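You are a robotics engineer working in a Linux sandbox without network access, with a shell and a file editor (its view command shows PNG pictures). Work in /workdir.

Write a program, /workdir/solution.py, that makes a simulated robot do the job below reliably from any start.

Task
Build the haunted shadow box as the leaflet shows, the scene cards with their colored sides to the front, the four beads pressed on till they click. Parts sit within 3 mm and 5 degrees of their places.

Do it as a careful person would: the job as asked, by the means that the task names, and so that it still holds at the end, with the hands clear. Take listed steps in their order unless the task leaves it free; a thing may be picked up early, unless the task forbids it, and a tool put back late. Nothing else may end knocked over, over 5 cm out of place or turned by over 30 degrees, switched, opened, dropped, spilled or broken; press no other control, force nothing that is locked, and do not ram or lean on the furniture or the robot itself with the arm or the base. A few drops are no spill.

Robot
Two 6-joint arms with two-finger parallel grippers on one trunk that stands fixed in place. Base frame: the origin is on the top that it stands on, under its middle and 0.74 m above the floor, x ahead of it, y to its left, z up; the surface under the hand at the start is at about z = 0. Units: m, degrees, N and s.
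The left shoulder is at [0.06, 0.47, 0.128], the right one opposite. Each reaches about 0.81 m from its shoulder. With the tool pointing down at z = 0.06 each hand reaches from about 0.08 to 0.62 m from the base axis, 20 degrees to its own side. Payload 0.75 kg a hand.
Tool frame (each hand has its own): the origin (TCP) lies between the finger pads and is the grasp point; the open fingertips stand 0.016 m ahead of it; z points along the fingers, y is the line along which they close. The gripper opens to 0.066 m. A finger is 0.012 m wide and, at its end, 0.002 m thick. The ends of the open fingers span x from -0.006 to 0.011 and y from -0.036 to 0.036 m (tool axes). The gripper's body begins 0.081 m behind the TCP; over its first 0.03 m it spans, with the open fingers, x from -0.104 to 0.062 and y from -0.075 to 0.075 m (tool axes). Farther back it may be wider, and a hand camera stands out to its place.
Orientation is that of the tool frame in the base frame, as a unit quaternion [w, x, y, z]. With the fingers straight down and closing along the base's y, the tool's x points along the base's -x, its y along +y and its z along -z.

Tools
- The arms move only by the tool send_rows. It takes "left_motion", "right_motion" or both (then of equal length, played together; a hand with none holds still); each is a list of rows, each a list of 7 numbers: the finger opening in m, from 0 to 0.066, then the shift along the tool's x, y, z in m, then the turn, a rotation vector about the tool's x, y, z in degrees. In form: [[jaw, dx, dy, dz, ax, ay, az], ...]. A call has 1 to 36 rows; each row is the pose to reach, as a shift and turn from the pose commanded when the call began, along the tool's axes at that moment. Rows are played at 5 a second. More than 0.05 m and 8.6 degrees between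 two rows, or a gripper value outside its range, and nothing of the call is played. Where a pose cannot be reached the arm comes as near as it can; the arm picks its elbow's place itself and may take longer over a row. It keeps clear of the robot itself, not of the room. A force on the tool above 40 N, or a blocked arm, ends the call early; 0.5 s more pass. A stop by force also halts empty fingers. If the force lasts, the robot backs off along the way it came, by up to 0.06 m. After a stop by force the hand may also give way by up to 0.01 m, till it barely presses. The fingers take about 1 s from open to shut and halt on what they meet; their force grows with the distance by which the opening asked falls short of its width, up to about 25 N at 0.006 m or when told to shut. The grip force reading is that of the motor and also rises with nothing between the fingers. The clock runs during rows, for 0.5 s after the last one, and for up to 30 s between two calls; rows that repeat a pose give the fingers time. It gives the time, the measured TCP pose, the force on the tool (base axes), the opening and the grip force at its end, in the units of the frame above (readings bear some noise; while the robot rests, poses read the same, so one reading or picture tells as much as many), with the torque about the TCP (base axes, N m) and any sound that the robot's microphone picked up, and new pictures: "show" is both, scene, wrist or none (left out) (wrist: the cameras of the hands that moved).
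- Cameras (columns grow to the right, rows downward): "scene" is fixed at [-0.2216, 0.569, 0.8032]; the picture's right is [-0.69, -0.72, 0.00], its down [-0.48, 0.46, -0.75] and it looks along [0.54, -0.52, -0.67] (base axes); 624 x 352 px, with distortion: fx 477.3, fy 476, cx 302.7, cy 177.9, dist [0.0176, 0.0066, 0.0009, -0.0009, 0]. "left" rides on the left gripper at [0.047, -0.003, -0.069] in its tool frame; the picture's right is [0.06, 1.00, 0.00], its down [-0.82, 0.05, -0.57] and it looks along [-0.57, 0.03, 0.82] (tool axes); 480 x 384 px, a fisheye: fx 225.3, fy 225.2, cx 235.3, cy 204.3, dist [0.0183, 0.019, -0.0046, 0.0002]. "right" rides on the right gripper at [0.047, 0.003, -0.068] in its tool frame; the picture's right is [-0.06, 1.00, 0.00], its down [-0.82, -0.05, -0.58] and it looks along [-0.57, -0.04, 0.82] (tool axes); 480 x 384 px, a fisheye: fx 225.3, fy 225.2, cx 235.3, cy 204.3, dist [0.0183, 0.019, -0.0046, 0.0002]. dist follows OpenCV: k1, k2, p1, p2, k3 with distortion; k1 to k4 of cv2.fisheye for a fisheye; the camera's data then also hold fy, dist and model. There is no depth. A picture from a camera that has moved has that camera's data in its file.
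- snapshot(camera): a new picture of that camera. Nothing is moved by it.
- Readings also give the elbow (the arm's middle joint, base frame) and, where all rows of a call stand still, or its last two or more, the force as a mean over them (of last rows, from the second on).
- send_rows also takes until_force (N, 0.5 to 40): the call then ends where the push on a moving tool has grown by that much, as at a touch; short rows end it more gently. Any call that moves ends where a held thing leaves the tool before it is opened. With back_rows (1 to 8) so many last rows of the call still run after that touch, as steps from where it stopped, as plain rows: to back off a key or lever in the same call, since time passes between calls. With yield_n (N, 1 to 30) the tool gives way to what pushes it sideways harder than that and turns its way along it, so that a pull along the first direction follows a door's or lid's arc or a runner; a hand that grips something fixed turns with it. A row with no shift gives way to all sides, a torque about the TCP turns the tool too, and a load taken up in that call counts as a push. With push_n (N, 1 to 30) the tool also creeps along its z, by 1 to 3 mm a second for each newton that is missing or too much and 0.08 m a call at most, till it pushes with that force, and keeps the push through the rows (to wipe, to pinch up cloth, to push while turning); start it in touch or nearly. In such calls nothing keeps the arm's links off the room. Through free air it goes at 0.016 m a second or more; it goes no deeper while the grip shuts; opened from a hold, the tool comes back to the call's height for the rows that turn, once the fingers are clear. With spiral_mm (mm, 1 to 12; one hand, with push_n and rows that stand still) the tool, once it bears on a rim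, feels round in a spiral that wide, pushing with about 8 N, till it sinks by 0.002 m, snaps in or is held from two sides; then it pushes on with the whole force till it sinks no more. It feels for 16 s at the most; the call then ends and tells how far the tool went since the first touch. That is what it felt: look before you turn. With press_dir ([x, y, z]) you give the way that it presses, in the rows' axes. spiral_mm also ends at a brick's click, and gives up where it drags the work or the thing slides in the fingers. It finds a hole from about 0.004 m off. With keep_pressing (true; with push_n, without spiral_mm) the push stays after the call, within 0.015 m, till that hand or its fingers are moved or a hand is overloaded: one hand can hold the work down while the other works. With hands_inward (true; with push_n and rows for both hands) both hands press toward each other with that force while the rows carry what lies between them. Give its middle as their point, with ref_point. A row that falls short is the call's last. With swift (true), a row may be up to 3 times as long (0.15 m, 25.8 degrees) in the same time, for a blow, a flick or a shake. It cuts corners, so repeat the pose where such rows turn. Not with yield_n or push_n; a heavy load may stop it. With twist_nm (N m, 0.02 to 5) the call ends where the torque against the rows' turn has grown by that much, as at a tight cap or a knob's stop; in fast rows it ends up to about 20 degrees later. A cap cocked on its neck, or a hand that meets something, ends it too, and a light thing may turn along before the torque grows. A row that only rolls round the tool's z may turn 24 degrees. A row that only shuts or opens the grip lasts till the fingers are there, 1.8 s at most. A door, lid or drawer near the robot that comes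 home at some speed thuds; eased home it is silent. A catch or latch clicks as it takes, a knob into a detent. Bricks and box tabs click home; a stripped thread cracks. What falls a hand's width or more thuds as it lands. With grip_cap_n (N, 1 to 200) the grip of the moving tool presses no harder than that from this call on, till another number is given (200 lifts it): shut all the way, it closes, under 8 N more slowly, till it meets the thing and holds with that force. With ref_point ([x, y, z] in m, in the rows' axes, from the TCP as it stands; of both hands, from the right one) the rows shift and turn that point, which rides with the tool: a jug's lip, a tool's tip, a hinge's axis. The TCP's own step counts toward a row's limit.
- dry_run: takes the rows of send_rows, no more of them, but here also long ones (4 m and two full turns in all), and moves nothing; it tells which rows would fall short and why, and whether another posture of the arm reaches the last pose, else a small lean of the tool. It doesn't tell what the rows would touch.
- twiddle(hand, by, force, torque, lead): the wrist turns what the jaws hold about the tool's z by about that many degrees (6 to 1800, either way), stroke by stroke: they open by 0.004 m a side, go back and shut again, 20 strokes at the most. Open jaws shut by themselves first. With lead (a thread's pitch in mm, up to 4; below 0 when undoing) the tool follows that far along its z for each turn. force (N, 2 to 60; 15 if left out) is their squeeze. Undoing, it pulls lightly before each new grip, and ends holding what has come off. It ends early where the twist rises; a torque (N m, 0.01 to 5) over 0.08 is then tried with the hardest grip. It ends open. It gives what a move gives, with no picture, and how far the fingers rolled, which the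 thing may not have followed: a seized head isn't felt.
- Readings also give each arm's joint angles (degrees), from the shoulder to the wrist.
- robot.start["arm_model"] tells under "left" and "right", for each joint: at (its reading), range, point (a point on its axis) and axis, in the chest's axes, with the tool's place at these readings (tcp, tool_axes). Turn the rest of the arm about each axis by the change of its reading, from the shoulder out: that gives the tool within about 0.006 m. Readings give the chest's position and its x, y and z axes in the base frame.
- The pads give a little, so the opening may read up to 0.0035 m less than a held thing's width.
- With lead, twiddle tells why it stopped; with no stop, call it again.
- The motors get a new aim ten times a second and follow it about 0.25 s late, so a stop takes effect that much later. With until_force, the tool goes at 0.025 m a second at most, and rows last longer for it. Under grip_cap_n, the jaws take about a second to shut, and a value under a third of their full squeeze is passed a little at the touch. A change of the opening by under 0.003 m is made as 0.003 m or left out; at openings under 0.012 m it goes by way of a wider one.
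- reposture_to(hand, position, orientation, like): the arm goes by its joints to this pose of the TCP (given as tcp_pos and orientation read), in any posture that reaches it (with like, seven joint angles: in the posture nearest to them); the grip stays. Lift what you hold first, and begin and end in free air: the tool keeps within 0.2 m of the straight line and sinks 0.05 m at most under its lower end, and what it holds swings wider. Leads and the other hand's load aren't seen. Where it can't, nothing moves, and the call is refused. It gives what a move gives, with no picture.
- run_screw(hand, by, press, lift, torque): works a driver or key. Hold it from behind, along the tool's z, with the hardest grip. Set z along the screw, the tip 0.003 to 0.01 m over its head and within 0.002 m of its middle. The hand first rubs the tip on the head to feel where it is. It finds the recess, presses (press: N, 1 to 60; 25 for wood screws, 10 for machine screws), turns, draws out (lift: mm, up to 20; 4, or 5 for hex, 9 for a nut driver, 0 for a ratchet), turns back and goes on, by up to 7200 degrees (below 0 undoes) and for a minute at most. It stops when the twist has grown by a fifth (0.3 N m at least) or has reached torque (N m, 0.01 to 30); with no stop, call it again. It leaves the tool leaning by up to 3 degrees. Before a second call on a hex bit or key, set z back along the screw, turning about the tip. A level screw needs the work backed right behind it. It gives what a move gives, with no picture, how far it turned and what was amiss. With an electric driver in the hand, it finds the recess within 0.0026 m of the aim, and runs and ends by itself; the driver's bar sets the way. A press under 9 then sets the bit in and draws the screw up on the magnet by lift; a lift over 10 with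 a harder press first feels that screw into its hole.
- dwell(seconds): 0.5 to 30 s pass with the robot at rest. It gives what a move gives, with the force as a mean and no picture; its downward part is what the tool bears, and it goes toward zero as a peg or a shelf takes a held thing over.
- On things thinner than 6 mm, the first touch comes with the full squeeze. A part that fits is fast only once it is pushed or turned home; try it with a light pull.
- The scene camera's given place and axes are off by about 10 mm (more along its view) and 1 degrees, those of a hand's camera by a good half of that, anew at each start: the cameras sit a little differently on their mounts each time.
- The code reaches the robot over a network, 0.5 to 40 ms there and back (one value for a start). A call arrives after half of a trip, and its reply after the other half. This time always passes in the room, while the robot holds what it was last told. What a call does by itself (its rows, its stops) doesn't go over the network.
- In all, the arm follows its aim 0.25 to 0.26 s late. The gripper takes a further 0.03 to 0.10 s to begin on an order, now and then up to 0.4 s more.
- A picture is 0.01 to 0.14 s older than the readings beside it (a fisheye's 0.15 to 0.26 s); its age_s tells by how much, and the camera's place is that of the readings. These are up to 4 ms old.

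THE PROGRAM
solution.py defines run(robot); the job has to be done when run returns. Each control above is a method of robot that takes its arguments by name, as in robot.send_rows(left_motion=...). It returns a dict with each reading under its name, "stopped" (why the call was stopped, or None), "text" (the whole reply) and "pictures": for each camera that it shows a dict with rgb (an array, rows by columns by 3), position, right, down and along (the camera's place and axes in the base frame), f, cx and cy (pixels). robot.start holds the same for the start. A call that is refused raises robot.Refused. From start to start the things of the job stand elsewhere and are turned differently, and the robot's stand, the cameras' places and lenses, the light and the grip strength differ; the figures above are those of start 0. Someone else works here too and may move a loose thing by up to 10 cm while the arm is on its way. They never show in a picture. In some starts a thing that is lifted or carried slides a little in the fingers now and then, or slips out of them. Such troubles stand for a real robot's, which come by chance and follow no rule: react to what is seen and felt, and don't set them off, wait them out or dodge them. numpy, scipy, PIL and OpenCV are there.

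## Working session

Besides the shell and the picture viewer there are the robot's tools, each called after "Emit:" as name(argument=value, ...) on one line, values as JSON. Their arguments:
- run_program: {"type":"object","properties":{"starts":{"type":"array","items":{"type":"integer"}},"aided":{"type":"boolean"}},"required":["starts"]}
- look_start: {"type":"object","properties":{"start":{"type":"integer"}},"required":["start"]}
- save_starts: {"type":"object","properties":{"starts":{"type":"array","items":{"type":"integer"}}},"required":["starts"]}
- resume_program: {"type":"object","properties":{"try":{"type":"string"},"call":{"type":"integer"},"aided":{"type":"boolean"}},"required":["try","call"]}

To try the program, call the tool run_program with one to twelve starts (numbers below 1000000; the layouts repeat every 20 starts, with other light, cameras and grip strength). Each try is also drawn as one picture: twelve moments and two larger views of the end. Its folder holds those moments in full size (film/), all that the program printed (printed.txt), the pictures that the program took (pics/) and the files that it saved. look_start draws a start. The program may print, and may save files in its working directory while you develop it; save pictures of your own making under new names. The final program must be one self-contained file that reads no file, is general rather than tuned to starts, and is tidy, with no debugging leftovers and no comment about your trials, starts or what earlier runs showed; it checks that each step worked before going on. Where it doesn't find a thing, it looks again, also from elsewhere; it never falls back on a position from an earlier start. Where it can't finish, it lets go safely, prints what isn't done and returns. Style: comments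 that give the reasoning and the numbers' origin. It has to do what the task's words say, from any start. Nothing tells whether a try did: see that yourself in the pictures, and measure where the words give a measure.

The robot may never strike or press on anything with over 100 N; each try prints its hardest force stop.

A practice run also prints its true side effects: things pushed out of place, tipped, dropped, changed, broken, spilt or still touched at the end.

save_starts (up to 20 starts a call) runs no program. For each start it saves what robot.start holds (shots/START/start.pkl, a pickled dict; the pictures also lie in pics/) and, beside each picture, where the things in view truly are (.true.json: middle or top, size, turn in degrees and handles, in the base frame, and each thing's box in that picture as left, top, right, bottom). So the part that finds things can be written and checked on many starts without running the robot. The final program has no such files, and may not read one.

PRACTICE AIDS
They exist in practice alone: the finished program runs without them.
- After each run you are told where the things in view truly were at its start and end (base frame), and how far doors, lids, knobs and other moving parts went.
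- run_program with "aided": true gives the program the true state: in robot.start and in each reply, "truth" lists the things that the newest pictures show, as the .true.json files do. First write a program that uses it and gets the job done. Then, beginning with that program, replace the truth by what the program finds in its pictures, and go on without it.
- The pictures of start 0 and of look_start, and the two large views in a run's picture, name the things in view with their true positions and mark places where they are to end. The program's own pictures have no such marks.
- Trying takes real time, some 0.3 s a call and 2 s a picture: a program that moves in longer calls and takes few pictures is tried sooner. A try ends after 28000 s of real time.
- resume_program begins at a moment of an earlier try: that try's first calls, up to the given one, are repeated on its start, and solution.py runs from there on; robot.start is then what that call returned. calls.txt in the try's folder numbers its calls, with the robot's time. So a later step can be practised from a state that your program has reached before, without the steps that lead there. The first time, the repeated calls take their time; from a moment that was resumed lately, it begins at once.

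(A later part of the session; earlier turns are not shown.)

```bash
cd /workdir; cat dev/f_world.py
```

```text
from scipy.linalg import block_diag
from e_arm import *

PLANAR = [0, 1, 5]
# What the arm's model leaves unexplained from one picture to the next.
POSE_NOISE = np.array([0.25, 0.25, 0.25, 0.08, 0.08, 0.08])
# How far a part may be from where it is thought to be: in its place, and in the fingers (tool axes).
IN_PLACE = np.array([1.0, 1.0, 0.2, 0.5, 1.0, 0.7])
IN_HAND = np.array([1.2, 0.25, 1.2, 1.2, 2.0, 0.7])


def planar(p):
    return pose(p[:3, 3] * [1, 1, 0], turn(np.degrees(np.arctan2(p[1, 0] - p[0, 1], p[0, 0] + p[1, 1])) * Z))


class Grip:
    """A way to hold a part: the pads meet at a point, along an axis that is turned about z from y; the
    fingers lean about that axis, and may reach deep past the point. A grip by the edges lets the part swivel
    between the pads. tool is the tool's pose in the part's frame."""

    def __init__(self, point, heading, lean, width, cost=0.0, slack=14, deep=0, by_edges=False):
        rotation = turn(heading * Z) @ turn(-lean * Y) @ DOWN
        self.tool = pose(point - rotation @ (PAD - deep * Z), rotation)
        self.width, self.jaw = width - 2 * TOE_IN * deep, min(width + slack, OPEN)
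        self.cost = cost + (((lean + 90) % 180 - 90) / 40) ** 2
        self.swivel = np.array([0, 0.3, 0, 3, 1, 1]) * by_edges


def grips(points, headings, leans, width, cost=lambda point: 0.0, **more):
    return [Grip(np.array(point, float), heading, lean, width, cost(point), **more)
            for point in points for heading in headings for lean in leans]


def spread_in_world(node, spread):
    """A covariance in a node's own axes, from spreads along and about the world's axes."""
    axes = np.kron(np.eye(2), node.world()[:3, :3])
    return axes.T @ variances(spread) @ axes


class Part(Node):
    """seat is the part's place in the base's frame. It goes in from depth above that, its tip first, with
    play to each side, and is let go when it is drop short of it. The way there leads through a gate.
    turns are those about z that leave it alike, rests the ways that it can lie, and the crown is where a
    fingertip can push it down."""

    turns, tip, gates, drop, play, crown, spare_grips = (0,), np.zeros(3), (22 * Z,), 0, 0.7, None, []
    rests = (90 * Y, -90 * Y)

    def __init__(self, name, shape, board, place, seat, seat_turn=0):
        super().__init__(name, pose(place), board, shape)
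        self.seat = pose(seat, turn(seat_turn * Z))
        self.doubt, self.lost, self.clicked = variances(IN_PLACE), False, False


class Candle(Part):
    depth, drop, play, turns, gates, rests = TENON, 5, 1, range(0, 360, 10), (12 * Z,), (0 * X, 90 * X)
    grips = grips([(0, 0, 20)], range(0, 360, 20), (-30, -24, -18, -12, -6, 0, 6, 12, 18, 24, 30), 36, slack=10)


class Wall(Part):
    # It comes in sideways between its posts, which leave 5 mm at each end.
    depth, tip, gates, crown = TENON, -TENON * Z, (-30 * Y + 6 * Z, 30 * Y + 6 * Z), np.array([0, 3, WALL_HEIGHT])
    rests = (90 * X, -90 * X)
    grips = grips([(x, 0, 88) for x in (-30, -10, 10, 30)], (0, 180), range(-60, 61, 15), 14, lambda p: (p[0] / 40) ** 2)


class Card(Part):
    # The fingers stay above the card behind; the grooves guide the last few millimetres.
    depth, drop, play, crown = WALL_HEIGHT, 11, 2, CARD_HEIGHT * Z
    grips = grips([(0, y, 97) for y in range(-45, 46, 15)], (-90, 90), range(-50, 51, 10), 3, lambda p: (p[1] / 45) ** 2, slack=11)


class Roof(Part):
    depth, play, crown, rests = PIN_TOP - POST_TOP, 1.5, np.array([0, -21, 26]), (0 * X,)
    grips = grips([(0, y, 15) for y in (-10, 0)], (-90, 90), range(-45, 46, 9), 20, lambda p: (p[1] / 15) ** 2)


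class Bead(Part):
    # Until it is pressed on, it rests 1.2 mm high.
    depth, drop, play, turns, crown = PIN_TOP - POST_TOP - 4, 2, 1, range(0, 360, 20), 18 * Z
    rests = (0 * X, 90 * X, 180 * X)
    grips = grips([(0, 0, 10)], turns, (-50, -40, -28, -15, 0, 15, 28, 40, 50), 15.6)


class Figure(Part):
    depth, tip = TENON, -TENON * Z

    def __init__(self, name, *more):
        super().__init__(name, figure_shape(name), *more)
        outline = np.array(FIGURES[name][1])
        wide, height = outline[np.argmax(outline[:, 0] * (outline[:, 1] > 12))]
        self.grips = grips([(0, 0, 14)], (-90, 90), range(-45, 46, 15), 4)
        if name == "cat":
            wide, height = 9.6, 30
        # Under the roof's edge there is no room for a finger behind a figure: those are held by their edges.
        # The deeper the fingers reach past the widest place, the farther it can slide without falling out.
        for deep, cost in {"ghost": ((8, 1), (4, 3), (2, 5), (0, 8)), "pumpkin": ((4, 2), (0, 4))}.get(name, [(0, 2)]):
            self.grips += grips([(0, 0, height)], (0, 180), [*range(-56, 57, 8), -20, 20], 2 * wide, lambda p: cost,
                                slack=10, deep=deep, by_edges=True)
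        self.spare_grips = grips([(0, 0, -7)], (-90, 90), range(120, 241, 20), 4)


class World:
    """Where everything is. One Kalman filter holds the flaws of both arms and the places of the three
    boards, since each picture ties one to the other; the parts hang on the boards or the hands."""

    def __init__(self, robot):
        self.left, self.right = self.arms = Arm(robot, "left"), Arm(robot, "right")
        self.left.other, self.right.other = self.right, self.left
        self.room = Hulls.join([room_hulls(), leaflet_hulls(470)])
        self.base = Node("base", pose((335, -40, 0)), None, base_shape())
        self.rack = Node("rack", pose((350, 230, 0)), None, board_shape(125, 125))
        self.tray = Node("tray", pose((340, -315, 0)), None, board_shape(125, 130))
        self.boards = [self.base, self.rack, self.tray]
        self.doubt = variances(np.r_[FLAW_SPREAD, FLAW_SPREAD, [35, 30, 9] * 3])
        rack, tray, top = self.rack, self.tray, BOARD
        self.candles = [Candle("candle", candle_shape(), tray, (x, -102, top), (79, y, DECK - TENON)) for x, y in ((25, 32), (93, -32))]
        self.walls = [Wall("wall", wall_shape(), rack, (x, 100, top), (0, y, DECK), angle)
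                      for x, y, angle in ((-62, -80, 180), (62, 80, 0))]
        self.cards = [Card(colour + " card", card_shape(colour), rack, (x, -35, 5), (40 - 20 * k, 0, DECK))
                      for k, (colour, x) in enumerate(zip(CARD_COLOURS, (-46, 0, 92, -92, 46)))]
        self.roof = Roof("roof", roof_shape(), tray, (51, 34, top), (0, 0, POST_TOP))
        self.beads = [Bead("bead", bead_shape(), tray, (-98, 90 - 60 * k, top), (x, y, POST_TOP + 4)) for k, (x, y) in enumerate(POSTS)]
        self.figures = [Figure(name, tray, (-46.5, y, top), seat) for name, y, seat in (
            ("pumpkin", 99, (-85, 0, DECK)), ("ghost", -27, (-85, 52, DECK)), ("cat", 36, (-85, -52, DECK)),
            ("bat", -95, (0, 0, POST_TOP + 26)))]
        self.parts = self.candles + self.walls + self.cards + [self.roof] + self.beads + self.figures

    def on(self, board):
        return [board] + [part for part in self.parts if part.parent is board and not part.lost]

    @property
    def scene(self):
        hands = [node for arm in self.arms for node in (arm.tool, *arm.fingers)]
        return self.boards + [part for part in self.parts if not part.lost] + hands

    def slots(self, thing):
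        """Where an arm's flaws or a board's place lie in the filter."""
        n = len(FLAW_MEAN)
        if thing in self.arms:
            return np.arange(n) + n * self.arms.index(thing)
        return np.arange(3) + 2 * n + 3 * self.boards.index(thing)

    def unsettle(self, board, shift, angle):
        i = self.slots(board)
        self.doubt[i, i] += np.array([shift, shift, angle]) ** 2

    def views(self, *arms):
        views = [arm.mask_fingers(arm.view()) for arm in arms]
        for view, arm in zip(views, arms):
            view.arm = arm
        return views

    def prepare(self, views, targets, loose=None, doubt=np.zeros((0, 0))):
        """A fit of the hands, the boards and perhaps a loose node, which may be off with the covariance doubt."""
        effects = np.zeros((6 * 5, len(self.doubt)))
        for k, arm in enumerate(self.arms):
            effects[6 * k:6 * k + 6, self.slots(arm)] = arm.flaw_effects()
            arm.nudge, arm.tool.local = np.eye(4), arm.true_pose(arm.q)
        for k, board in enumerate(self.boards):
            effects[12 + 6 * k + np.array(PLANAR), self.slots(board)] = 1
        shared = effects @ self.doubt @ effects.T + variances(np.r_[POSE_NOISE, POSE_NOISE, np.zeros(18)])
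        free = [arm.tool for arm in self.arms] + self.boards + ([loose] if loose else [])
        fit = Fit(views, targets, free, block_diag(shared, doubt), self.scene)
        fit.effects, fit.shared = effects, shared
        return fit

    def commit(self, fit):
        """Pass what the fit has found on to the filter."""
        gain = self.doubt @ fit.effects.T @ np.linalg.inv(fit.shared)
        change = gain @ fit.drift()[:30]
        self.doubt -= gain @ (fit.shared - fit.covariance[:30, :30]) @ gain.T
        # A large step is true only to first order.
        self.doubt = (self.doubt + self.doubt.T) / 2 + np.diag((0.04 * change) ** 2 * (np.arange(len(change)) < 2 * len(FLAW_MEAN)))
        for arm in self.arms:
            arm.flaws = arm.flaws + change[self.slots(arm)]
            arm.nudge = inverse(arm.true_pose(arm.q)) @ arm.tool.local
        for board in self.boards:
            board.local = planar(board.local)

    def seek_board(self, views, board, targets):
        """Fit a board, with what stands on it, to the views, searching as widely as the filter is unsure."""
        fit, view = self.prepare(views, targets), views[0]
        tool = view.arm.tool
        # The board's seeming error, in its own axes, is its own less the hand's.
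        relative = inverse(board.local) @ tool.local
        seeming, i, k = np.zeros((6, 30)), 6 * fit.free.index(tool), 6 * fit.free.index(board)
        seeming[:, k:k + 6] = np.eye(6)
        seeming[:, i:i + 6] = -np.array([twist_of(relative @ twist(step) @ inverse(relative)) for step in 0.01 * np.eye(6)]).T / 0.01
        doubt = seeming @ fit.shared @ seeming.T
        size = np.sqrt(np.trace(doubt[:3, :3]))
        if size < 1.5:
            return fit.run()
        own_share, results = (fit.shared @ seeming.T @ np.linalg.inv(doubt))[k:k + 6], []
        for found in candidates([view], targets, board, doubt, self.scene, count=8000 if size > 20 else 1500, keep=5):
            board.local = planar(board.local @ twist(own_share @ twist_of(inverse(board.local) @ found)))
            tool.local = board.local @ inverse(found) @ tool.local
            results.append((fit.run().merit(), fit.state()))
            fit.restore(fit.prior)
        fit.restore(max(results, key=lambda r: r[0])[1])
        return fit.run((2, 1.5))

    def find_board(self, views, board, targets):
        """The fit, if the views show the board where it was, or nudged, or moved; else None."""
        saved = self.doubt.copy()
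        for shift, angle, needed in ((0, 0, 0), (4, 2, 50), (50, 12, 100)):
            self.unsettle(board, shift, angle)
            fit = self.seek_board(views, board, targets)
            # One of the things on it may have been taken away.
            share, count = max(fit.support(board, *(t for t in targets if t is not gone)) for gone in targets)
            if share > 0.62 and count > max(needed, 25) or count <= 25 and not needed:
                return fit
            fit.restore(fit.prior)
        self.doubt = saved

    def refind(self, views, part, node, doubt, wider):
        """Search round where a part is thought to be, and move the node that it hangs on (or itself) if the
        views bear out another pose clearly better. True then."""
        before = node.local

        def refine(local, covariance):
            node.local = local
            fit = Fit(views, [part], [node], covariance, self.scene).run()
            return fit.merit(), fit.support()[0], node.local

        best = stay = refine(before, doubt)
        for covariance in wider:
            node.local = before
            found = candidates(views, [part], node, covariance, self.scene, count=2500, keep=4)
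            best = max([best] + [refine(local, covariance / 16 + doubt) for local in found], key=lambda r: r[0])
            if best[1] > 0.6:
                break
        moved = best[0] > 1.25 * stay[0] + 2 and best[1] > 0.55
        node.local = best[2] if moved else before
        return moved

    def look(self, views, board=None, part=None, wider=()):
        """Bring the filter up to date with what the views show of a board (without one: of all, where they are
        thought to be) and of a part. Returns the fit, or None if the board isn't where the views could show it."""
        targets = [node for b in ([board] if board else self.boards) for node in self.on(b) if node is not part]
        fit = self.find_board(views, board, targets) if board else self.prepare(views, targets).run()
        if fit and part:
            node = part.parent if any(arm.held is part for arm in self.arms) else part
            moved, state = self.refind(views, part, node, part.doubt, wider), fit.state()
            fit.restore(fit.prior)
            fit = self.prepare(views, targets + [part], node, part.doubt + (wider[0] / 16 if moved else 0))
            fit.restore(state)
            fit.run()
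        if fit:
            self.commit(fit)
        return fit

    def under(self, places, part):
        """The height of what a part at these places (x, y) would lie on, and which board that is on."""
        heights, boards = np.zeros(len(places)), np.full(len(places), None)
        for node in self.boards + [self.roof]:
            if node is not part and node in self.scene and node.chain()[-1] in self.boards:
                world, half = node.world(), node.shape.hulls.corners[0].max(0)
                over = (np.abs((places - world[:2, 3]) @ world[:2, :2]) < half[:2]).all(1)
                heights[over], boards[over] = world[2, 3] + half[2], node.chain()[-1]
        return heights, boards

    def search(self, views, part, middle, reach):
        """Try a lost part in each way that it can rest, all over a patch of the table and the boards. If the
        views bear one out, the part is put there. True then."""
        for view in views:
            view.maps = {}
            for other in self.parts:
                corners = apply(other.world(), other.shape.hulls.corners)
                if not other.lost and other.shape.paint[0] == part.shape.paint[0] and apply(inverse(view.camera.world()), corners)[..., 2].min() > 10:
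                    for hull in corners:
                        view.cover(hull, 1)
        corners, saved = part.shape.hulls.corners.reshape(-1, 3), (part.parent, part.local)
        large = np.ptp(corners, axis=0).max() > 100
        steps = np.arange(-reach, reach, 6 if large else 3)
        places = np.array(np.meshgrid(steps, steps)).reshape(2, -1).T
        places = middle[:2] + places[np.linalg.norm(places, axis=1) < reach]
        places = np.c_[places, self.under(places, part)[0]]
        centre, part.parent, trials = places.mean(0), None, []
        for rest in part.rests:
            for yaw in [0] if len(part.turns) > 1 and abs(turn(rest)[2, 2]) > 0.9 else range(0, 360, 8 if large else 15):
                rotation = turn(yaw * Z) @ turn(rest)
                turned = corners @ rotation.T
                foot = np.r_[turned.mean(0)[:2], turned[:, 2].min()]
                part.local = pose(centre - foot, rotation)
                scores = Match(views, [part], part, [part]).score(np.c_[(places - centre) @ rotation, 0 * places], 5.0 if large else 3.0)
                for _ in range(3):
                    k = scores.argmax()
                    trials.append((scores[k], pose(places[k] - foot, rotation)))
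                    scores[np.linalg.norm(places - places[k], axis=1) < 15] = -9
        scene, results = self.scene + [part], []
        for local in [self.base.local @ part.seat] + [local for _, local in sorted(trials, key=lambda t: -t[0])[:10]]:
            # It may lie flat, or lean on something.
            for spread, trust in (((3, 3, 0.2, 0.3, 0.3, 5), 1), ((4, 4, 5, 7, 7, 6), 0.8)):
                part.local = local
                doubt = spread_in_world(part, spread)
                part.local = candidates(views, [part], part, doubt, scene, count=500, keep=1)[0]
                share, count = Fit(views, [part], [part], doubt, scene).run().support()
                colour = colour_match(views, part, scene)
                if share > 0.55 and colour > 0.3 and count > 12:
                    results.append((trust * share * colour ** 0.5 * count ** 0.25, part.local, doubt))
        part.parent, part.local = saved
        if results:
            _, part.local, part.doubt = max(results, key=lambda r: r[0])
            part.parent = None
            part.hang(self.under(apply(part.local, corners.mean(0))[None, :2], part)[1][0])
        return bool(results)
```

```bash
cd /workdir; cat dev/d_vision.py
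```

```text
from b_shape import *


class Node:
    """A frame that hangs on a parent frame (or on the world), with the shape that it carries."""

    def __init__(self, name, local, parent=None, shape=None):
        self.name, self.local, self.parent, self.shape = name, local, parent, shape

    def world(self):
        return self.local if self.parent is None else self.parent.world() @ self.local

    def chain(self):
        return [self] + (self.parent.chain() if self.parent else [])

    def hang(self, parent):
        """Change the parent and stay in place."""
        here = self.world()
        self.parent, self.local = parent, here if parent is None else inverse(parent.world()) @ here


def variances(spread):
    return np.diag(np.maximum(np.ravel(spread), 0.01) ** 2)


def lookup(image, pixels):
    flat = pixels.reshape(-1, pixels.shape[-2], 2).astype(np.float32)
    out = cv2.remap(image, flat[..., 0], flat[..., 1], cv2.INTER_LINEAR, borderMode=cv2.BORDER_REPLICATE)
    return out.reshape(pixels.shape[:-1] + image.shape[2:])


def paint_match(rgb, paint):
    """0 to 1: how well white-balanced colours agree with paints. The 0.05 keeps the grain of dark
    places out of the ratios."""
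    log = np.log(np.maximum(rgb, 0) + 0.05)
    red, blue, leeway, least, most = np.moveaxis(PAINT_TABLE[paint], -1, 0)
    light = rgb.mean(-1)
    off = ((log[..., 0] - log[..., 1] - red) ** 2 + (log[..., 2] - log[..., 1] - blue) ** 2 / 2) / leeway ** 2
    return np.exp(-0.5 * (off + (np.maximum(least - light, 0) / 0.06) ** 2 + (np.maximum(light - most, 0) / 0.1) ** 2))


class View:
    """A picture of a hand's fisheye camera, and the node of that camera."""

    def __init__(self, picture, camera):
        self.camera, self.raw = camera, picture["rgb"]
        self.focal = np.array([picture["f"], picture["fy"]])
        self.centre = np.array([picture["cx"], picture["cy"]])
        self.dist = np.array(picture["dist"], float)
        rgb = cv2.GaussianBlur(self.raw.astype(np.float32), (0, 0), 0.6)
        self.rgb = rgb / self.white(rgb)
        rows, columns = np.indices(rgb.shape[:2])
        # The lens lights a circle 1.19 focal lengths in radius.
        self.open = (np.hypot(columns - self.centre[0], rows - self.centre[1]) < 1.14 * self.focal[0]).astype(np.float32)
        self.open[:3], self.open[-3:], self.open[:, :3], self.open[:, -3:] = 0, 0, 0, 0
        self.own = set()
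        self.maps = {}

    @staticmethod
    def white(rgb):
        """The colour of the table, the room's walls and the leaflet: the bright pixels with the most blue."""
        pixels = rgb[::4, ::4].reshape(-1, 3) + 1
        pixels = pixels[pixels[:, 2] >= np.percentile(pixels[:, 2], 88)]
        return np.median(pixels, 0)

    def project(self, points):
        """Pixels of points in the camera's frame."""
        r = np.hypot(points[..., 0], points[..., 1]) + 1e-9
        t = np.arctan2(r, points[..., 2])
        k, t2 = self.dist.astype(points.dtype), t * t
        scale = t * (1 + t2 * (k[0] + t2 * (k[1] + t2 * (k[2] + t2 * k[3])))) / r
        return points[..., :2] * scale[..., None] * self.focal.astype(points.dtype) + self.centre.astype(points.dtype)

    def pixels(self, world_points):
        return self.project(apply(inverse(self.camera.world()), world_points))

    def cover(self, world_points, margin):
        """Blank out what a convex body close to the lens hides. Lines bend in a fisheye picture, so the
        hull is taken in a flat projection and then bent."""
        points = apply(inverse(self.camera.world()), world_points)
        hull = cv2.convexHull((points[:, :2] / np.maximum(points[:, 2:], 1)).astype(np.float32), returnPoints=False)[:, 0]
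        rays = unit(points[hull])
        t = np.linspace(0, 1, 12)[None, :, None]
        outline = self.project((rays[:, None] * (1 - t) + np.roll(rays, -1, 0)[:, None] * t).reshape(-1, 3))
        outline = np.round(outline * 16).astype(np.int32)
        cv2.fillPoly(self.open, [outline], 0, shift=4)
        cv2.polylines(self.open, [outline], True, 0, 2 * margin + 1, shift=4)

    def edge_map(self, blur):
        """Edges as a field of doubled angles: a model edge scores where it runs along them, while
        clutter averages out."""
        if "edges" not in self.maps:
            log = np.log(self.rgb + 0.08)
            light = log.mean(2, keepdims=True)
            channels = np.concatenate([light, 1.5 * (log - light)], 2)
            gx, gy = (cv2.Sobel(channels, cv2.CV_32F, i, 1 - i) / 8 for i in (1, 0))
            xx, xy, yy = (gx * gx).sum(2), (gx * gy).sum(2), (gy * gy).sum(2)
            self.maps["edges"] = np.dstack([xx - yy, 2 * xy]) * (self.open / (xx + yy + 0.04 ** 2))[..., None]
        if blur not in self.maps:
            self.maps[blur] = cv2.GaussianBlur(self.maps["edges"], (0, 0), blur) * np.sqrt(1 + blur ** 2 / 2).astype(np.float32)
        return self.maps[blur]

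    def paint_map(self, paint, blur):
        if ("paint", paint) not in self.maps:
            self.maps["paint", paint] = (paint_match(self.rgb, paint) * self.open + 0.3 * (1 - self.open)).astype(np.float32)
        if (paint, blur) not in self.maps:
            self.maps[paint, blur] = cv2.GaussianBlur(self.maps["paint", paint], (0, 0), blur)
        return self.maps[paint, blur]


def hidden(points, eye, nodes, own=None):
    """Which world points lie behind the boxes of these nodes. The boxes of the points' own node are
    shrunk so that its surface stays in view, the others are grown to keep off their outlines."""
    out = np.zeros(len(points), bool)
    for node in nodes:
        if not len(node.shape.boxes):
            continue
        back = inverse(node.world())
        start, ends = apply(back, eye), apply(back, points)
        grow = -0.3 if node is own else 0.6
        low, high = node.shape.boxes[:, 0] - grow, node.shape.boxes[:, 1] + grow
        rate = 1 / (ends - start + 1e-9)
        a, b = (low.min(0) - start) * rate, (high.max(0) - start) * rate
        near = np.flatnonzero(np.minimum(a, b).max(1) < np.minimum(np.maximum(a, b).min(1), 1))
        if len(near):
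            a, b = (low - start) * rate[near, None], (high - start) * rate[near, None]
            enter, leave = np.minimum(a, b).max(2), np.maximum(a, b).min(2)
            out[near] |= ((enter < leave) & (enter < 1) & (leave > 0)).any(1)
    return out


def marks_in_view(view, node, scene):
    """The world points and paints of a node's colour marks that face the camera and aren't hidden."""
    world, marks, eye = node.world(), node.shape.marks, view.camera.world()[:3, 3]
    at = apply(world, marks[:, :3])
    seen = (unit(eye - at) * (marks[:, 3:6] @ world[:3, :3].T)).sum(1) > 0.1
    return np.c_[at, marks[:, 6]][seen & ~hidden(at, eye, [n for n in scene if n not in view.own], node)]


def colour_match(views, node, scene):
    """0 to 1: how well the views show a node's colours; 0.5 if they show none of its marks."""
    matches = [np.array([0.5])]
    for view in views:
        marks = marks_in_view(view, node, scene)
        if len(marks):
            pixels = view.pixels(marks[:, :3])[None]
            match = paint_match(lookup(view.rgb, pixels)[0], marks[:, 3].astype(int))
            matches.append(match[lookup(view.open, pixels)[0] > 0.99])
    return np.concatenate(matches).mean()


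class Outline:
    """The edge points of a node that a view should show."""

    def __init__(self, view, node, scene, masked=True):
        self.view, self.node = view, node
        shape, world = node.shape, node.world()
        eye = view.camera.world()[:3, 3]
        self.index = np.arange(len(shape.at))
        at = self.local_points()
        sight = apply(inverse(world), eye) - at
        distance = np.linalg.norm(sight, axis=1)
        sight = sight / distance[:, None]
        face, other = (sight * shape.face).sum(1), (sight * shape.other).sum(1)
        is_round = shape.radius != 0
        # An edge between two faces that are both in view is faint; it counts only where the narrower
        # face is 4 pixels wide, so that it isn't mixed up with the outline beside it.
        crease = (np.minimum(face, other) > 0) & ~is_round
        wide = np.minimum(face, other) * shape.width * view.focal[0] / distance > 4
        keep = is_round | ((np.maximum(face, other) > 0.03) & (~crease | wide | (shape.width > 90)))
        keep &= np.abs((sight * shape.along).sum(1)) < 0.96
        # The way from the edge into the face that is turned more to the camera.
        first = ((face > other) | (shape.dark > 0))[:, None]
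        front, rear = np.where(first, shape.face, shape.other), np.where(first, shape.other, shape.face)
        inward = np.where(is_round[:, None], shape.at - at, front * (front * rear).sum(1)[:, None] - rear)
        self.index, self.inward, self.crease = np.flatnonzero(keep), unit(inward[keep]), crease[keep]
        points, pixels, _ = self.place()
        seen = np.ones(len(points), bool)
        if len(points):
            seen = ~hidden(points, eye, [n for n in scene if n not in view.own], node)
            if masked:
                seen &= lookup(view.open, pixels[None])[0] > 0.99
        self.keep(seen)

    def keep(self, which):
        self.index, self.inward, self.crease = self.index[which], self.inward[which], self.crease[which]

    def local_points(self):
        shape, i = self.node.shape, self.index
        at, radius = shape.at[i], shape.radius[i, None]
        sight = apply(inverse(self.node.world()), self.view.camera.world()[:3, 3]) - at
        sight[:, 2] = 0
        lean = np.minimum(np.abs(radius) / (np.linalg.norm(sight, axis=1, keepdims=True) + 1e-9), 1)
        sight = unit(sight)
        return at + radius * np.sqrt(1 - lean ** 2) * np.cross(Z, sight) + np.abs(radius) * lean * sight

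    def place(self):
        """World points, their pixels, and the edges' outward normals in the picture."""
        local, world = self.local_points(), self.node.world()
        to_camera = inverse(self.view.camera.world()) @ world
        pixels, along, inward = self.view.project(apply(to_camera, np.array(
            [local, local + 0.1 * self.node.shape.along[self.index], local + 0.1 * self.inward])))
        normal = unit((along - pixels)[:, ::-1] * [1, -1])
        normal *= np.where(((inward - pixels) * normal).sum(1) > 0, -1, 1)[:, None]
        return apply(world, local), pixels, normal

    def measure(self, reach):
        """Seek each edge in the picture, up to reach pixels along its normal."""
        shape, view = self.node.shape, self.view
        _, pixels, normal = self.place()
        n = int(2 * reach)
        steps = np.arange(-n - 5, n + 6) * 0.5
        line = pixels[:, None] + normal[:, None] * steps[:, None]
        side = 1.3 * (normal[:, ::-1] * [1, -1])[:, None]
        colour = (lookup(view.rgb, line) + lookup(view.rgb, line + side) + lookup(view.rgb, line - side)) / 3
        step = colour[:, 6:-2] - colour[:, 2:-6]
        slope = np.linalg.norm(colour[:, 5:-3] - colour[:, 3:-5], axis=2)
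        # A change of hue counts for more than one of brightness, which may be a shadow.
        ratio = step / (colour[:, 4:-4] + 0.1)
        light = ratio.mean(2)
        contrast = np.sqrt(light ** 2 + 3 * ((ratio - light[..., None]) ** 2).sum(2))
        merit = contrast / (contrast + 0.15) * (contrast > 0.05)
        merit *= 0.1 + 0.9 * paint_match(colour[:, :-8], shape.paint[self.index, None]) ** 0.5
        merit *= (shape.dark[self.index, None] == 0) | (light < 0)
        before, peak, after = slope[:, :-2], slope[:, 1:-1], slope[:, 2:]
        steps = steps[5:-5]
        merit = merit[:, 1:-1] * ((peak >= before) & (peak > after))
        best = np.argmax(merit * np.exp(-0.5 * (steps / (0.6 * reach)) ** 2), 1)
        i = np.arange(len(best))
        before, peak, after = before[i, best], peak[i, best], after[i, best]
        offset = steps[best] + 0.25 * np.clip((after - before) / (2 * peak - before - after + 1e-9), -1, 1)
        self.found, self.normal = pixels + normal * offset[:, None], normal
        self.merit = merit[i, best]

    def residual(self):
        """World points, how far (pixels) the found edges lie from them, and how that changes with them."""
        points = apply(self.node.world(), self.local_points())
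        back = inverse(self.view.camera.world())
        moved = self.view.project(apply(back, points + 0.01 * np.vstack([[0, 0, 0], np.eye(3)])[:, None]))
        self.miss = ((self.found - moved[0]) * self.normal).sum(1)
        return points, self.miss, (((moved[1:] - moved[0]) * self.normal).sum(2) / 0.01).T

    def good(self):
        return (np.abs(self.miss) < 0.9) & (self.merit > 0.12)


class Fit:
    """Moves the free nodes until the edges of the targets lie on those in the views.

    covariance tells how far the free nodes may lie from where they are when the fit is made: six rows a
    node, shift and turn in its own axes. scene holds all that can hide something."""

    def __init__(self, views, targets, free, covariance, scene):
        self.views, self.targets, self.free, self.scene = views, targets, free, scene
        self.stiffness, self.covariance = np.linalg.inv(covariance), covariance
        self.prior, self.outlines = self.state(), []

    def state(self):
        return [node.local.copy() for node in self.free]

    def restore(self, state):
        for node, local in zip(self.free, state):
            node.local = local.copy()

    def drift(self):
        return np.concatenate([twist_of(inverse(p) @ node.local) for node, p in zip(self.free, self.prior)])

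    def look(self):
        outlines = [Outline(view, node, self.scene) for view in self.views for node in self.targets]
        self.outlines = [o for o in outlines if len(o.index)]

    def rows(self, outline):
        points, miss, gradient = outline.residual()
        jacobian = np.zeros((len(miss), 6 * len(self.free)))
        for k, node in enumerate(self.free):
            sign = (node in outline.node.chain()) - (node in outline.view.camera.chain())
            if sign:
                world = node.world()
                jacobian[:, 6 * k:6 * k + 3] = sign * gradient @ world[:3, :3]
                jacobian[:, 6 * k + 3:6 * k + 6] = sign * np.radians(np.cross(points - world[:3, 3], gradient) @ world[:3, :3])
        return jacobian, miss

    def run(self, reaches=(5, 3, 2, 1.5)):
        for k, reach in enumerate(reaches):
            if k in (0, len(reaches) - 2):
                self.look()
            for outline in self.outlines:
                outline.measure(reach)
            for scale in (0.4 * reach, 0.25 * reach):
                matrix, pull = self.stiffness.copy(), -self.stiffness @ self.drift()
                for outline in self.outlines:
                    jacobian, miss = self.rows(outline)
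                    # Neighbouring points share their errors, so each counts as good to 0.7 pixels only.
                    weight = outline.merit / (1 + (miss / scale) ** 2) / 0.7 ** 2
                    matrix += jacobian.T @ (jacobian * weight[:, None])
                    pull += jacobian.T @ (miss * weight)
                self.covariance = np.linalg.inv(matrix)
                for node, step in zip(self.free, (self.covariance @ pull).reshape(-1, 6)):
                    node.local = node.local @ twist(step)
        for outline in self.outlines:
            outline.residual()
        return self

    def support(self, *nodes):
        """The share of the edge points in view that lie on an edge in the pictures, and how many are in view."""
        good = np.concatenate([np.zeros(0)] + [o.good() for o in self.outlines if not nodes or o.node in nodes])
        return good.sum() / max(len(good), 1), len(good)

    def merit(self):
        share, count = self.support()
        return share ** 2 * count


class Match:
    """Scores how well the targets' edges and colours would agree with the views if the mover, a node that
    they hang on, were shifted and turned. It is coarse, but fast enough for thousands of trials."""

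    def __init__(self, views, targets, mover, scene):
        random, frame, self.sets = np.random.default_rng(0), mover.world(), []
        for view in views:
            eye = view.camera.world()
            edges, marks = [], []
            for node in targets:
                outline = Outline(view, node, scene, masked=False)
                points, _, normal = outline.place()
                plain = ~outline.crease | (node.shape.dark[outline.index] > 0)
                edges.append(np.c_[points, normal[:, 0] ** 2 - normal[:, 1] ** 2, 2 * normal[:, 0] * normal[:, 1]][plain])
                marks.append(marks_in_view(view, node, scene))
            edges, marks = random.permutation(np.vstack(edges))[:140], random.permutation(np.vstack(marks))[:60]
            sign = (mover in targets[0].chain()) - (mover in view.camera.chain())
            if sign and len(edges):
                points = apply(inverse(frame), np.vstack([edges[:, :3], marks[:, :3]])).astype(np.float32)
                self.sets.append((view, sign, inverse(eye) @ frame, points, edges[:, 3:].astype(np.float32), marks[:, 3].astype(int)))

    def score(self, trials, blur):
        rotations, total = Rotation.from_rotvec(trials[:, 3:], degrees=True).as_matrix(), np.zeros(len(trials))
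        for view, sign, to_camera, points, angles, paints in self.sets:
            r, t = rotations, trials[:, :3]
            if sign < 0:
                r = r.transpose(0, 2, 1)
                t = -np.einsum("nij,nj->ni", r, t)
            r, t = (to_camera[:3, :3] @ r).astype(np.float32), apply(to_camera, t).astype(np.float32)
            pixels = view.project(points @ r.transpose(0, 2, 1) + t[:, None])
            total += (lookup(view.edge_map(blur), pixels[:, :len(angles)]) * angles).sum(2).mean(1)
            for paint in set(paints):
                total += lookup(view.paint_map(paint, blur), pixels[:, len(angles):][:, paints == paint]).sum(1) * 0.7 / len(paints)
        return total / max(len(self.sets), 1)

    def apart(self, a, b):
        """How many pixels two trials lie apart in the first view."""
        view, sign, to_camera, points = self.sets[0][:4]
        at = [view.project(apply(to_camera @ (twist(x) if sign > 0 else inverse(twist(x))), points[::5])) for x in (a, b)]
        return np.median(np.linalg.norm(at[0] - at[1], axis=1))


def candidates(views, targets, mover, doubt, scene, count=1500, keep=3):
    """Poses of the mover, which may be off with the covariance doubt, at which the targets agree best with
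    the views: a random search that narrows round the best few."""
    random, root, match = np.random.default_rng(0), np.linalg.cholesky(doubt), Match(views, targets, mover, scene)
    if not match.sets:
        return [mover.local.copy()]
    whiten = np.linalg.inv(root).T

    def score(trials, blur):
        return match.score(trials, blur) - 0.01 * ((trials @ whiten) ** 2).sum(1)

    # The search starts as blurred as its trials lie apart in the picture.
    extent = np.sqrt(sum(match.apart(np.zeros(6), step) ** 2 for step in root.T))
    blurs = [b for b in (8.0, 5.0, 3.0) if b < 0.25 * extent] + [2.0, 1.2]
    trials = random.normal(size=(count, 6)) @ root.T
    trials[0] = 0
    seeds = []
    for trial in trials[np.argsort(-score(trials, blurs[0]))[:count // 10]]:
        if len(seeds) < keep and all(match.apart(trial, seed) > 1.5 * blurs[0] for seed in seeds):
            seeds.append(trial)
    results = []
    for mean in seeds:
        covariance = doubt * min(0.6, 2.5 * blurs[0] / extent) ** 2
        for blur in np.repeat(blurs, 2):
            trials = mean + random.normal(size=(130, 6)) @ np.linalg.cholesky(covariance + 1e-9 * np.eye(6)).T
            trials[0] = mean
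            scores = score(trials, blur)
            elite = trials[np.argsort(-scores)[:14]]
            covariance = 0.35 * covariance + 0.75 * (elite - mean).T @ (elite - mean) / len(elite)
            mean = elite[:7].mean(0)
        results.append((-scores.max(), mover.local @ twist(mean)))
    return [local for _, local in sorted(results, key=lambda r: r[0])]
```

```bash
cd /workdir; cat dev/a_geom.py dev/b_shape.py dev/c_parts.py
```

```text
import cv2
import numpy as np
from scipy.spatial.transform import Rotation

# Lengths are in mm and angles in degrees; poses are 4x4 matrices.

X, Y, Z = np.eye(3)


def turn(vector):
    """Rotation matrix of a rotation vector in degrees."""
    return cv2.Rodrigues(np.radians(np.asarray(vector, float)))[0]


def turn_of(matrix):
    """Rotation vector in degrees of a rotation matrix or a pose."""
    return Rotation.from_matrix(matrix[:3, :3]).as_rotvec(degrees=True)


def pose(place=(0, 0, 0), rotation=np.eye(3)):
    out = np.eye(4)
    out[:3, :3], out[:3, 3] = rotation, place
    return out


def inverse(p):
    return pose(-p[:3, :3].T @ p[:3, 3], p[:3, :3].T)


def apply(p, points):
    return np.asarray(points, float) @ p[:3, :3].T + p[:3, 3]


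def twist(six):
    """Pose of a shift and a rotation vector."""
    return pose(six[:3], turn(six[3:]))


def twist_of(p):
    return np.r_[p[:3, 3], turn_of(p)]


def unit(v):
    v = np.asarray(v, float)
    return v / (np.linalg.norm(v, axis=-1, keepdims=True) + 1e-12)


def norm(v):
    return float(np.linalg.norm(v))
from a_geom import *


def box(low, high, far_low=None, far_high=None):
    """The eight corners of a box, or of a frustum whose upper end has other x and y bounds."""
    ends = ((low, high, low[2]), (far_low or low, far_high or high, high[2]))
    return np.array([(x, y, z) for a, b, z in ends for y in (a[1], b[1]) for x in (a[0], b[0])], float)


class Hulls:
    """Convex bodies with eight corners each, for keeping the arms clear of things."""

    FACES = np.array([(0, 1, 3, 2), (4, 5, 7, 6), (0, 1, 5, 4), (2, 3, 7, 6), (0, 2, 6, 4), (1, 3, 7, 5)])
    EDGES = np.array([(0, 1), (0, 2), (0, 4), (1, 5), (2, 6), (3, 7)])  # the other six run alike

    def __init__(self, corners, normals=None):
        self.corners, self.normals = np.array(corners, float).reshape(-1, 8, 3), normals
        if normals is None:
            a, b, c, d = np.moveaxis(self.corners[:, self.FACES], 2, 0)
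            normals = unit(np.cross(c - a, d - b))
            self.normals = normals * np.sign((normals * (a - self.corners.mean(1, keepdims=True))).sum(2, keepdims=True))
        self.levels = (self.normals @ self.corners.transpose(0, 2, 1)).max(2)

    def moved(self, p):
        return Hulls(apply(p, self.corners), self.normals @ p[:3, :3].T)

    @staticmethod
    def join(sets):
        return Hulls(np.vstack([h.corners for h in sets]), np.vstack([h.normals for h in sets]))

    def beyond(self, other):
        heights = other.corners.transpose(1, 0, 2) @ self.normals.transpose(1, 0, 2).reshape(-1, 3).T
        return (heights.min(0).reshape(len(other.corners), 6, -1) - self.levels.T).max(1)

    def gap(self, other):
        """The least distance to the others, or less. Each pair is parted by the best of its faces and, if it
        is close, of the planes along an edge of each."""
        gaps = np.maximum(self.beyond(other), other.beyond(self).T)
        i, j = np.nonzero(gaps < 10)
        if len(i) and gaps.min() > -20:
            a, b = other.corners[i], self.corners[j]
            edges = [c[:, self.EDGES[:, 1]] - c[:, self.EDGES[:, 0]] for c in (a, b)]
            axes = unit(np.cross(edges[0][:, :, None], edges[1][:, None]).reshape(len(i), -1, 3) + 1e-4)
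            a, b = a @ axes.transpose(0, 2, 1), b @ axes.transpose(0, 2, 1)
            gaps[i, j] = np.maximum(gaps[i, j], np.maximum(a.min(1) - b.max(1), b.min(1) - a.max(1)).max(1))
        return gaps.min()


class Shape:
    """What a picture can show of a rigid thing: points along its edges, marks on its faces for their
    colour, and boxes that stand for it where it hides something else. Its hulls enclose it."""

    def __init__(self, *hulls):
        self.rows, self.mark_rows, self.box_rows, self.hulls = [], [], [], Hulls(hulls)

    def sample(self, at, along, face, other, paint, radius=0, dark=0, width=99):
        """A point on the edge between two faces (given by their normals). With a radius, the point lies
        on the axis of a round body and stands for its outline. dark: a hole lies beyond the edge.
        width: that of the narrower face."""
        self.rows.append(np.r_[at, unit(along), unit(face), unit(other), PAINT_NAMES.index(paint), radius, dark, width])

    def edge(self, a, b, face, other, paint, step=5, **more):
        a, b = np.array(a, float), np.array(b, float)
        n = max(1, int(norm(b - a) / step + 0.37))
        for k in range(n):
            self.sample(a + (b - a) * (k + 0.75) / (n + 0.5), b - a, face, other, paint, **more)

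    def block(self, low, high, paint, step=5, foot=True, solid=True):
        low, high = np.array(low, float), np.array(high, float)
        for i in range(3):
            j, k = (i + 1) % 3, (i + 2) % 3
            for sj in (-1, 1):
                for sk in (-1, 1):
                    a = low.copy()
                    a[j], a[k] = (high if sj > 0 else low)[j], (high if sk > 0 else low)[k]
                    b = a.copy()
                    b[i] = high[i]
                    if foot or b[2] > low[2]:
                        self.edge(a, b, sj * np.eye(3)[j], sk * np.eye(3)[k], paint, step,
                                  width=min((high - low)[[j, k]]))
        if solid:
            self.solid(low, high)

    def slot(self, middle, half_x, half_y, paint, step=4):
        """The rim of a rectangular hole in a top face."""
        m = np.array(middle, float)
        for s in (-1, 1):
            for along, across in ((half_x * X, half_y * Y), (half_y * Y, half_x * X)):
                self.edge(m + s * across - along, m + s * across + along, Z, -s * across, paint, step, dark=1)

    def ring(self, middle, radius, paint, n=20, hole=False, face=Z, dark=0):
        """The rim of an upright cylinder or of a round hole."""
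        for a in np.arange(n) * 2 * np.pi / n:
            out = np.array([np.cos(a), np.sin(a), 0])
            self.sample(middle + radius * out, np.cross(Z, out), face, -out if hole else out, paint, dark=dark)

    def rod(self, foot, length, radius, paint, n, top_radius=None):
        """The two side outlines of an upright cylinder or cone."""
        for t in (np.arange(n) + 0.75) / (n + 0.5):
            r = radius if top_radius is None else radius + t * (top_radius - radius)
            for s in (-1, 1):
                self.sample(foot + t * length * Z, Z, Z, Z, paint, radius=s * r)

    def plate(self, outline, half, paint, step=3, hole=False, closed=True):
        """A flat piece across x, 2 * half thick, with an outline that runs anticlockwise in y and z."""
        outline = np.array(outline, float)
        for a, b in list(zip(outline, np.roll(outline, -1, 0)))[:None if closed else -1]:
            out = np.array([0, b[1] - a[1], a[0] - b[0]]) * (-1 if hole else 1)
            for s in (-1, 1):
                self.edge([s * half, *a], [s * half, *b], s * X, out, paint, step, width=2 * half)

    def mark(self, xs, ys, zs, face, paint):
        for at in np.array(np.meshgrid(xs, ys, zs), float).reshape(3, -1).T:
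            self.mark_rows.append(np.r_[at, unit(face), PAINT_NAMES.index(paint)])

    def solid(self, low, high):
        self.box_rows.append((low, high))

    def column(self, foot, radius, height):
        """Boxes that fill an upright cylinder."""
        for x, y in radius * np.array([(0.94, 0.33), (0.7, 0.7), (0.33, 0.94)]):
            self.solid(np.add(foot, (-x, -y, 0)), np.add(foot, (x, y, height)))

    def done(self):
        rows = np.array(self.rows, float).reshape(-1, 16)
        self.at, self.along, self.face, self.other = (rows[:, i:i + 3] for i in (0, 3, 6, 9))
        self.paint, self.radius, self.dark, self.width = rows[:, 12].astype(int), rows[:, 13], rows[:, 14], rows[:, 15]
        self.marks = np.array(self.mark_rows, float).reshape(-1, 7)
        self.boxes = np.array(self.box_rows, float).reshape(-1, 2, 3)
        return self


# Colours against the white table: log(red/green), log(blue/green), the leeway in these two, and the
# least and most brightness.
PAINTS = {
    "brown": (0.25, -0.33, 0.11, 0.10, 1.10),
    "wood": (0.14, -0.26, 0.11, 0.20, 1.30),
    "orange": (0.57, -0.56, 0.22, 0.06, 1.10),
    "slate": (0.00, 0.05, 0.10, 0.08, 0.50),
    "black": (0.03, -0.02, 0.12, 0.00, 0.40),
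    "white": (0.03, -0.07, 0.09, 0.27, 2.00),
    "green": (-0.25, -0.48, 0.19, 0.08, 0.90),
    "blue": (-0.16, 0.41, 0.18, 0.05, 0.80),
    "purple": (0.27, 0.38, 0.18, 0.05, 0.70),
    "flame": (0.16, -0.38, 0.22, 0.25, 1.30),
}
PAINT_NAMES = list(PAINTS)
PAINT_TABLE = np.array(list(PAINTS.values()), np.float32)
from b_shape import *

# The kit's dimensions, measured in pictures. In each frame x runs to the back, y to the left and z up;
# a part's origin lies in the middle of the face that it rests on.
BOARD, DECK = 19, 22  # heights of the rack and the tray, and of the base's top
POST_TOP, PIN_TOP = 133, 146
POSTS = [(x, y) for x in (60, -60) for y in (80, -80)]
TENON = 14  # the length of tenons and tabs, and the depth of slots and sockets
CARD_HEIGHT, WALL_HEIGHT = 108, 110
CARD_COLOURS = ("blue", "purple", "black", "green", "white")  # the leaflet's order, back to front

# Each figure's colour, and the left half of its outline (y, z) from the foot to the crown.
FIGURES = {
    "bat": ("purple", [(14, 0), (15, 8), (22, 12), (27, 10), (28.8, 17.5), (25, 27), (14, 23), (6, 19), (4, 29), (2, 24)]),
    "ghost": ("white", [(16, 0), (13, 19), (17, 21), (19.7, 25), (17.5, 28.7), (12, 25), (10.5, 33.5), (7.5, 38), (3, 40.2)]),
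    "pumpkin": ("orange", [(12.5, 0), (16.5, 4), (19, 9), (19.7, 14), (19, 19), (16.5, 24), (13, 27.5), (8, 29), (2.7, 28),
                           (2.7, 35)]),
    "cat": ("black", [(15, 0), (15, 5), (12, 5.5), (12.5, 10), (12, 16), (8.5, 24), (9.6, 30), (8.7, 43), (4, 36.7)]),
}


def base_shape():
    shape = Shape(box((-105, -100, 0), (105, 100, DECK)), *(box((x - 5, y - 5, 0), (x + 5, y + 5, POST_TOP)) for x, y in POSTS),
                  *(box((x - 3, y - 3, POST_TOP), (x + 3, y + 3, PIN_TOP)) for x, y in POSTS))
    shape.block((-105, -100, 0), (105, 100, DECK), "brown", 8, foot=False)
    for side in (-1, 1):
        shape.slot((0, 80 * side, DECK), 30.35, 7.2, "brown")
        shape.ring(np.array((79, 32 * side, DECK)), 19, "brown", 24, hole=True, dark=1)
    for y in (-52, 0, 52):
        shape.slot((-85, y, DECK), 2.2, 12.35, "brown")
    for x, y in POSTS:
        shape.rod(np.array((x, y, DECK)), POST_TOP - DECK, 5, "wood", 14)
        shape.rod(np.array((x, y, POST_TOP + 1)), 8, 3, "wood", 3)
        shape.column((x, y, DECK), 5, POST_TOP - DECK)
        shape.solid((x - 2.3, y - 2.3, POST_TOP), (x + 2.3, y + 2.3, PIN_TOP - 1))
    shape.mark([-95, -60, -30, 0, 30, 55, 95], [-92, -60, -30, 0, 30, 60, 92], [DECK], Z, "brown")
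    return shape.done()


def board_shape(half_x, half_y):
    shape = Shape(box((-half_x, -half_y, 0), (half_x, half_y, BOARD)))
    shape.block((-half_x, -half_y, 0), (half_x, half_y, BOARD), "wood", 10, foot=False)
    shape.mark(np.linspace(-1, 1, 5) * (half_x - 8), np.linspace(-1, 1, 5) * (half_y - 8), [BOARD], Z, "wood")
    return shape.done()


def candle_shape():
    shape = Shape(box((-17, -17, 0), (17, 17, 25)), box((-4, -4, 25), (4, 4, 44)))
    shape.rod(np.zeros(3), 25, 18, "white", 6)
    shape.ring(25 * Z, 18, "white")
    shape.ring(np.zeros(3), 18, "white", face=-Z)
    shape.rod(30 * Z, 6, 4, "flame", 2)
    shape.column((0, 0, 0), 18, 25)
    shape.solid((-2.5, -2.5, 25), (2.5, 2.5, 43))
    shape.mark([-10, 10], [-10, 10], [25], Z, "white")
    shape.mark([0], [0], [43.5], Z, "flame")
    return shape.done()


def wall_shape():
    """The grooves face -y. They are 3.6 wide and 6 deep, and flare to 7.6 at the top. The tenon's end tapers."""
    top = WALL_HEIGHT
    shape = Shape(box((-50, -7, 0), (50, 7, top)), box((-30, -7, -TENON), (30, 7, 0)))
    shape.edge((-50, 7, top), (50, 7, top), Z, Y, "orange")
    for k in (-1, 1):
        shape.edge((50 * k, -7, top), (50 * k, 7, top), Z, k * X, "orange", 4)
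        shape.edge((50 * k, -7, 0), (50 * k, 7, 0), -Z, k * X, "orange", 4)
        shape.edge((-29.4, 6.4 * k, -TENON), (29.4, 6.4 * k, -TENON), -Z, k * Y, "wood", 3)
        shape.edge((29.4 * k, -6.4, -TENON), (29.4 * k, 6.4, -TENON), -Z, k * X, "wood", 3)
        for j in (-1, 1):
            shape.edge((50 * k, 7 * j, 0), (50 * k, 7 * j, top), k * X, j * Y, "orange", 6, width=14)
            shape.edge((50 * k, 7 * j, 0), (0, 7 * j, 0), -Z, j * Y, "orange")
            shape.edge((30 * k, 7 * j, 0), (30 * k, 7 * j, 2 - TENON), k * X, j * Y, "wood", 3, width=14)
    for x in range(-40, 41, 20):
        for k in (-1, 1):
            shape.edge((x + 1.8 * k, -7, 5), (x + 1.8 * k, -7, top - 12), -Y, -k * X, "orange", 14, dark=1)
            shape.edge((x + 3.8 * k, -7, top), (x + 3.8 * k, -1, top), Z, -k * X, "orange", 4, dark=1)
            shape.edge((x + 3.8 * k, -7, top), (x + 10 * k, -7, top), Z, -Y, "orange", 4)
        shape.edge((x - 3.8, -1, top), (x + 3.8, -1, top), Z, -Y, "orange", 4, dark=1)
    shape.solid((-50, -7, 0), (50, 7, top))
    shape.solid((-29.4, -6.4, -TENON), (29.4, 6.4, 0))
    for k in (-1, 1):
        shape.mark([-30, -10, 10, 30], [7 * k], [20, 55, 90], k * Y, "orange")
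    shape.mark([-40, -20, 0, 20, 40], [3], [top], Z, "orange")
    return shape.done()


def card_shape(colour):
    """The coloured side faces -x. All but the blue card are frames, 12 wide at the sides and 16 at the top."""
    top = CARD_HEIGHT
    shape = Shape(box((-1.5, -78, 0), (1.5, 78, top)))
    shape.block((-1.5, -78, 0), (1.5, 78, top), colour, 6, solid=colour == "blue")
    if colour != "blue":
        shape.plate([(66, 50), (66, 92), (-66, 92), (-66, 50)], 1.5, colour, 7, hole=True, closed=False)
        for low, high in (((-78, 0), (-66, top)), ((66, 0), (78, top)), ((-78, 92), (78, top)), ((-78, 0), (78, 20))):
            shape.solid((-1.5, *low), (1.5, *high))
    shape.mark([-1.5], np.arange(-70, 71, 14), [top - 8], -X, colour)
    shape.mark([-1.5], [-72, 72], [30, 50, 70], -X, colour)
    shape.mark([0], np.arange(-70, 71, 14), [top], Z, colour)
    return shape.done()


def roof_shape():
    shape = Shape(box((-70, -92, 0), (70, 92, 4)), box((-10, -30, 4), (10, 30, 26)))
    shape.block((-70, -92, 0), (70, 92, 4), "slate", 8, foot=False)
    shape.block((-10, -30, 4), (10, 30, 26), "brown", 4)
    shape.slot((0, 0, 26), 2.2, 12.35, "brown")
    for x, y in POSTS:
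        shape.ring(np.array([x, y, 4]), 3.9, "slate", 8, hole=True)
    shape.mark([-55, -30, 30, 55], [-70, -45, 0, 45, 70], [4], Z, "slate")
    shape.mark([-6, 6], [-22, 0, 22], [26], Z, "brown")
    return shape.done()


def bead_shape():
    shape = Shape(box((-7.5, -7.5, 0), (7.5, 7.5, 18)))
    shape.rod(np.zeros(3), 15, 7.8, "orange", 5)
    shape.ring(np.zeros(3), 7.8, "orange", 14, face=-Z)
    shape.ring(15.5 * Z, 7.7, "orange", 14)
    shape.column((0, 0, 0), 7.6, 16)
    shape.mark([-3, 3], [-3, 3], [17.5], Z, "orange")
    return shape.done()


def figure_shape(name):
    paint, half = FIGURES[name]
    half = [(12, -TENON), (12, 0)] + half
    (wide, waist), high = max(half), max(z for _, z in half)
    crown = max(y for y, z in half if z > high - 9)
    shape = Shape(box((-2, -12, -TENON), (2, 12, 0)), box((-2, -wide, 0), (2, wide, waist + 4)),
                  box((-2, -wide, waist + 4), (2, wide, high), (-2, -crown), (2, crown)))
    shape.plate(half + [(-y, z) for y, z in half[::-1]], 2, paint)
    shape.solid((-2, -11.5, -TENON), (2, 11.5, 19))
    shape.solid((-2, -7, 19), (2, 7, half[-1][1] - 2))
    for k in (-1, 1):
        shape.mark([2 * k], [-8, 0, 8], [3, 13], k * X, paint)
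    return shape.done()


# A finger, with y measured outward from where its tip touches. The corners of its hull:
FINGER = np.array([(8.3, 0, 16.7), (-1.6, 0, 16.7), (8.3, 2, 16.7), (-1.6, 2, 16.7), (-27.7, 7.2, -55), (21.5, 31.1, -50),
                   (-27.7, 33, -55), (28, 9, -55), (28, 34, -57), (19, 4.5, -35)])


def finger_shape(side):
    """The edges of a finger that its hand's camera sees against the background."""
    mirror = np.array([1, side, 1])
    shape = Shape(mirror * box((-31, 1.5, -55), (26, 33, 16.7), (-2, 0), (8.5, 2)), mirror * box((-33, 1.5, -82), (28, 33, -55)))
    shape.edge((8.25, 0, 16.69), (-1.55, 0, 16.69), -side * Y, Z, "black", 2.2)
    shape.edge((-1.55, 0, 16.69), mirror * (-23.73, 6.13, -44.25), -side * Y, 0.3 * Z - X, "black", 4.2)
    shape.edge(mirror * (8.25, 1.94, 16.69), mirror * (17.53, 22.38, -30), X + 0.3 * Z, side * Y - 0.3 * X, "black", 3.3)
    shape.mark([3], [2 * side], [10, 0, -10], X - side * Y, "black")
    for z in range(16, -55, -12):
        depth = 22 - z
        corners = mirror * np.array([(-1.6 - 0.36 * depth, 0.08 * depth, z - 12), (8.3 + 0.2 * depth, 2 + 0.44 * depth, z)])
        shape.solid(corners.min(0), corners.max(0))
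    return shape.done()


def palm_shape():
    """The rail of the fingers, the camera on +x, the bracket on -x and the wrist."""
    shape = Shape(box((-24, -76, -110), (22, 76, -80)), box((22, -10, -98), (62, 10, -74)), box((-70, -28, -120), (-22, 28, -81)),
                  box((-112, -24, -146), (-55, 24, -95)), box((-55, -22, -140), (22, 22, -110)), box((-36, -36, -232), (36, 36, -140)))
    for corners in shape.hulls.corners:
        shape.solid(corners.min(0), corners.max(0))
    return shape.done()


def room_hulls():
    """The table, the robot's mast, which leans back from its foot, and the wall 650 to the right."""
    return Hulls([box((-500, -1000, -500), (1500, 1000, 0)), box((-52, -52, 0), (52, 52, 100)),
                  box((-35, -32, 100), (32, 32, 560), (-180, -32), (-105, 32)), box((-500, -1000, 0), (1500, -644, 1500))])


def leaflet_hulls(foot):
    """The leaflet leans back by 25 degrees and is 400 wide and 270 high; this allows for its turn and shift."""
    return Hulls(box((foot, -290, 0), (foot + 300, 270, 285), (foot + 115, -290), (foot + 300, 270)))
```

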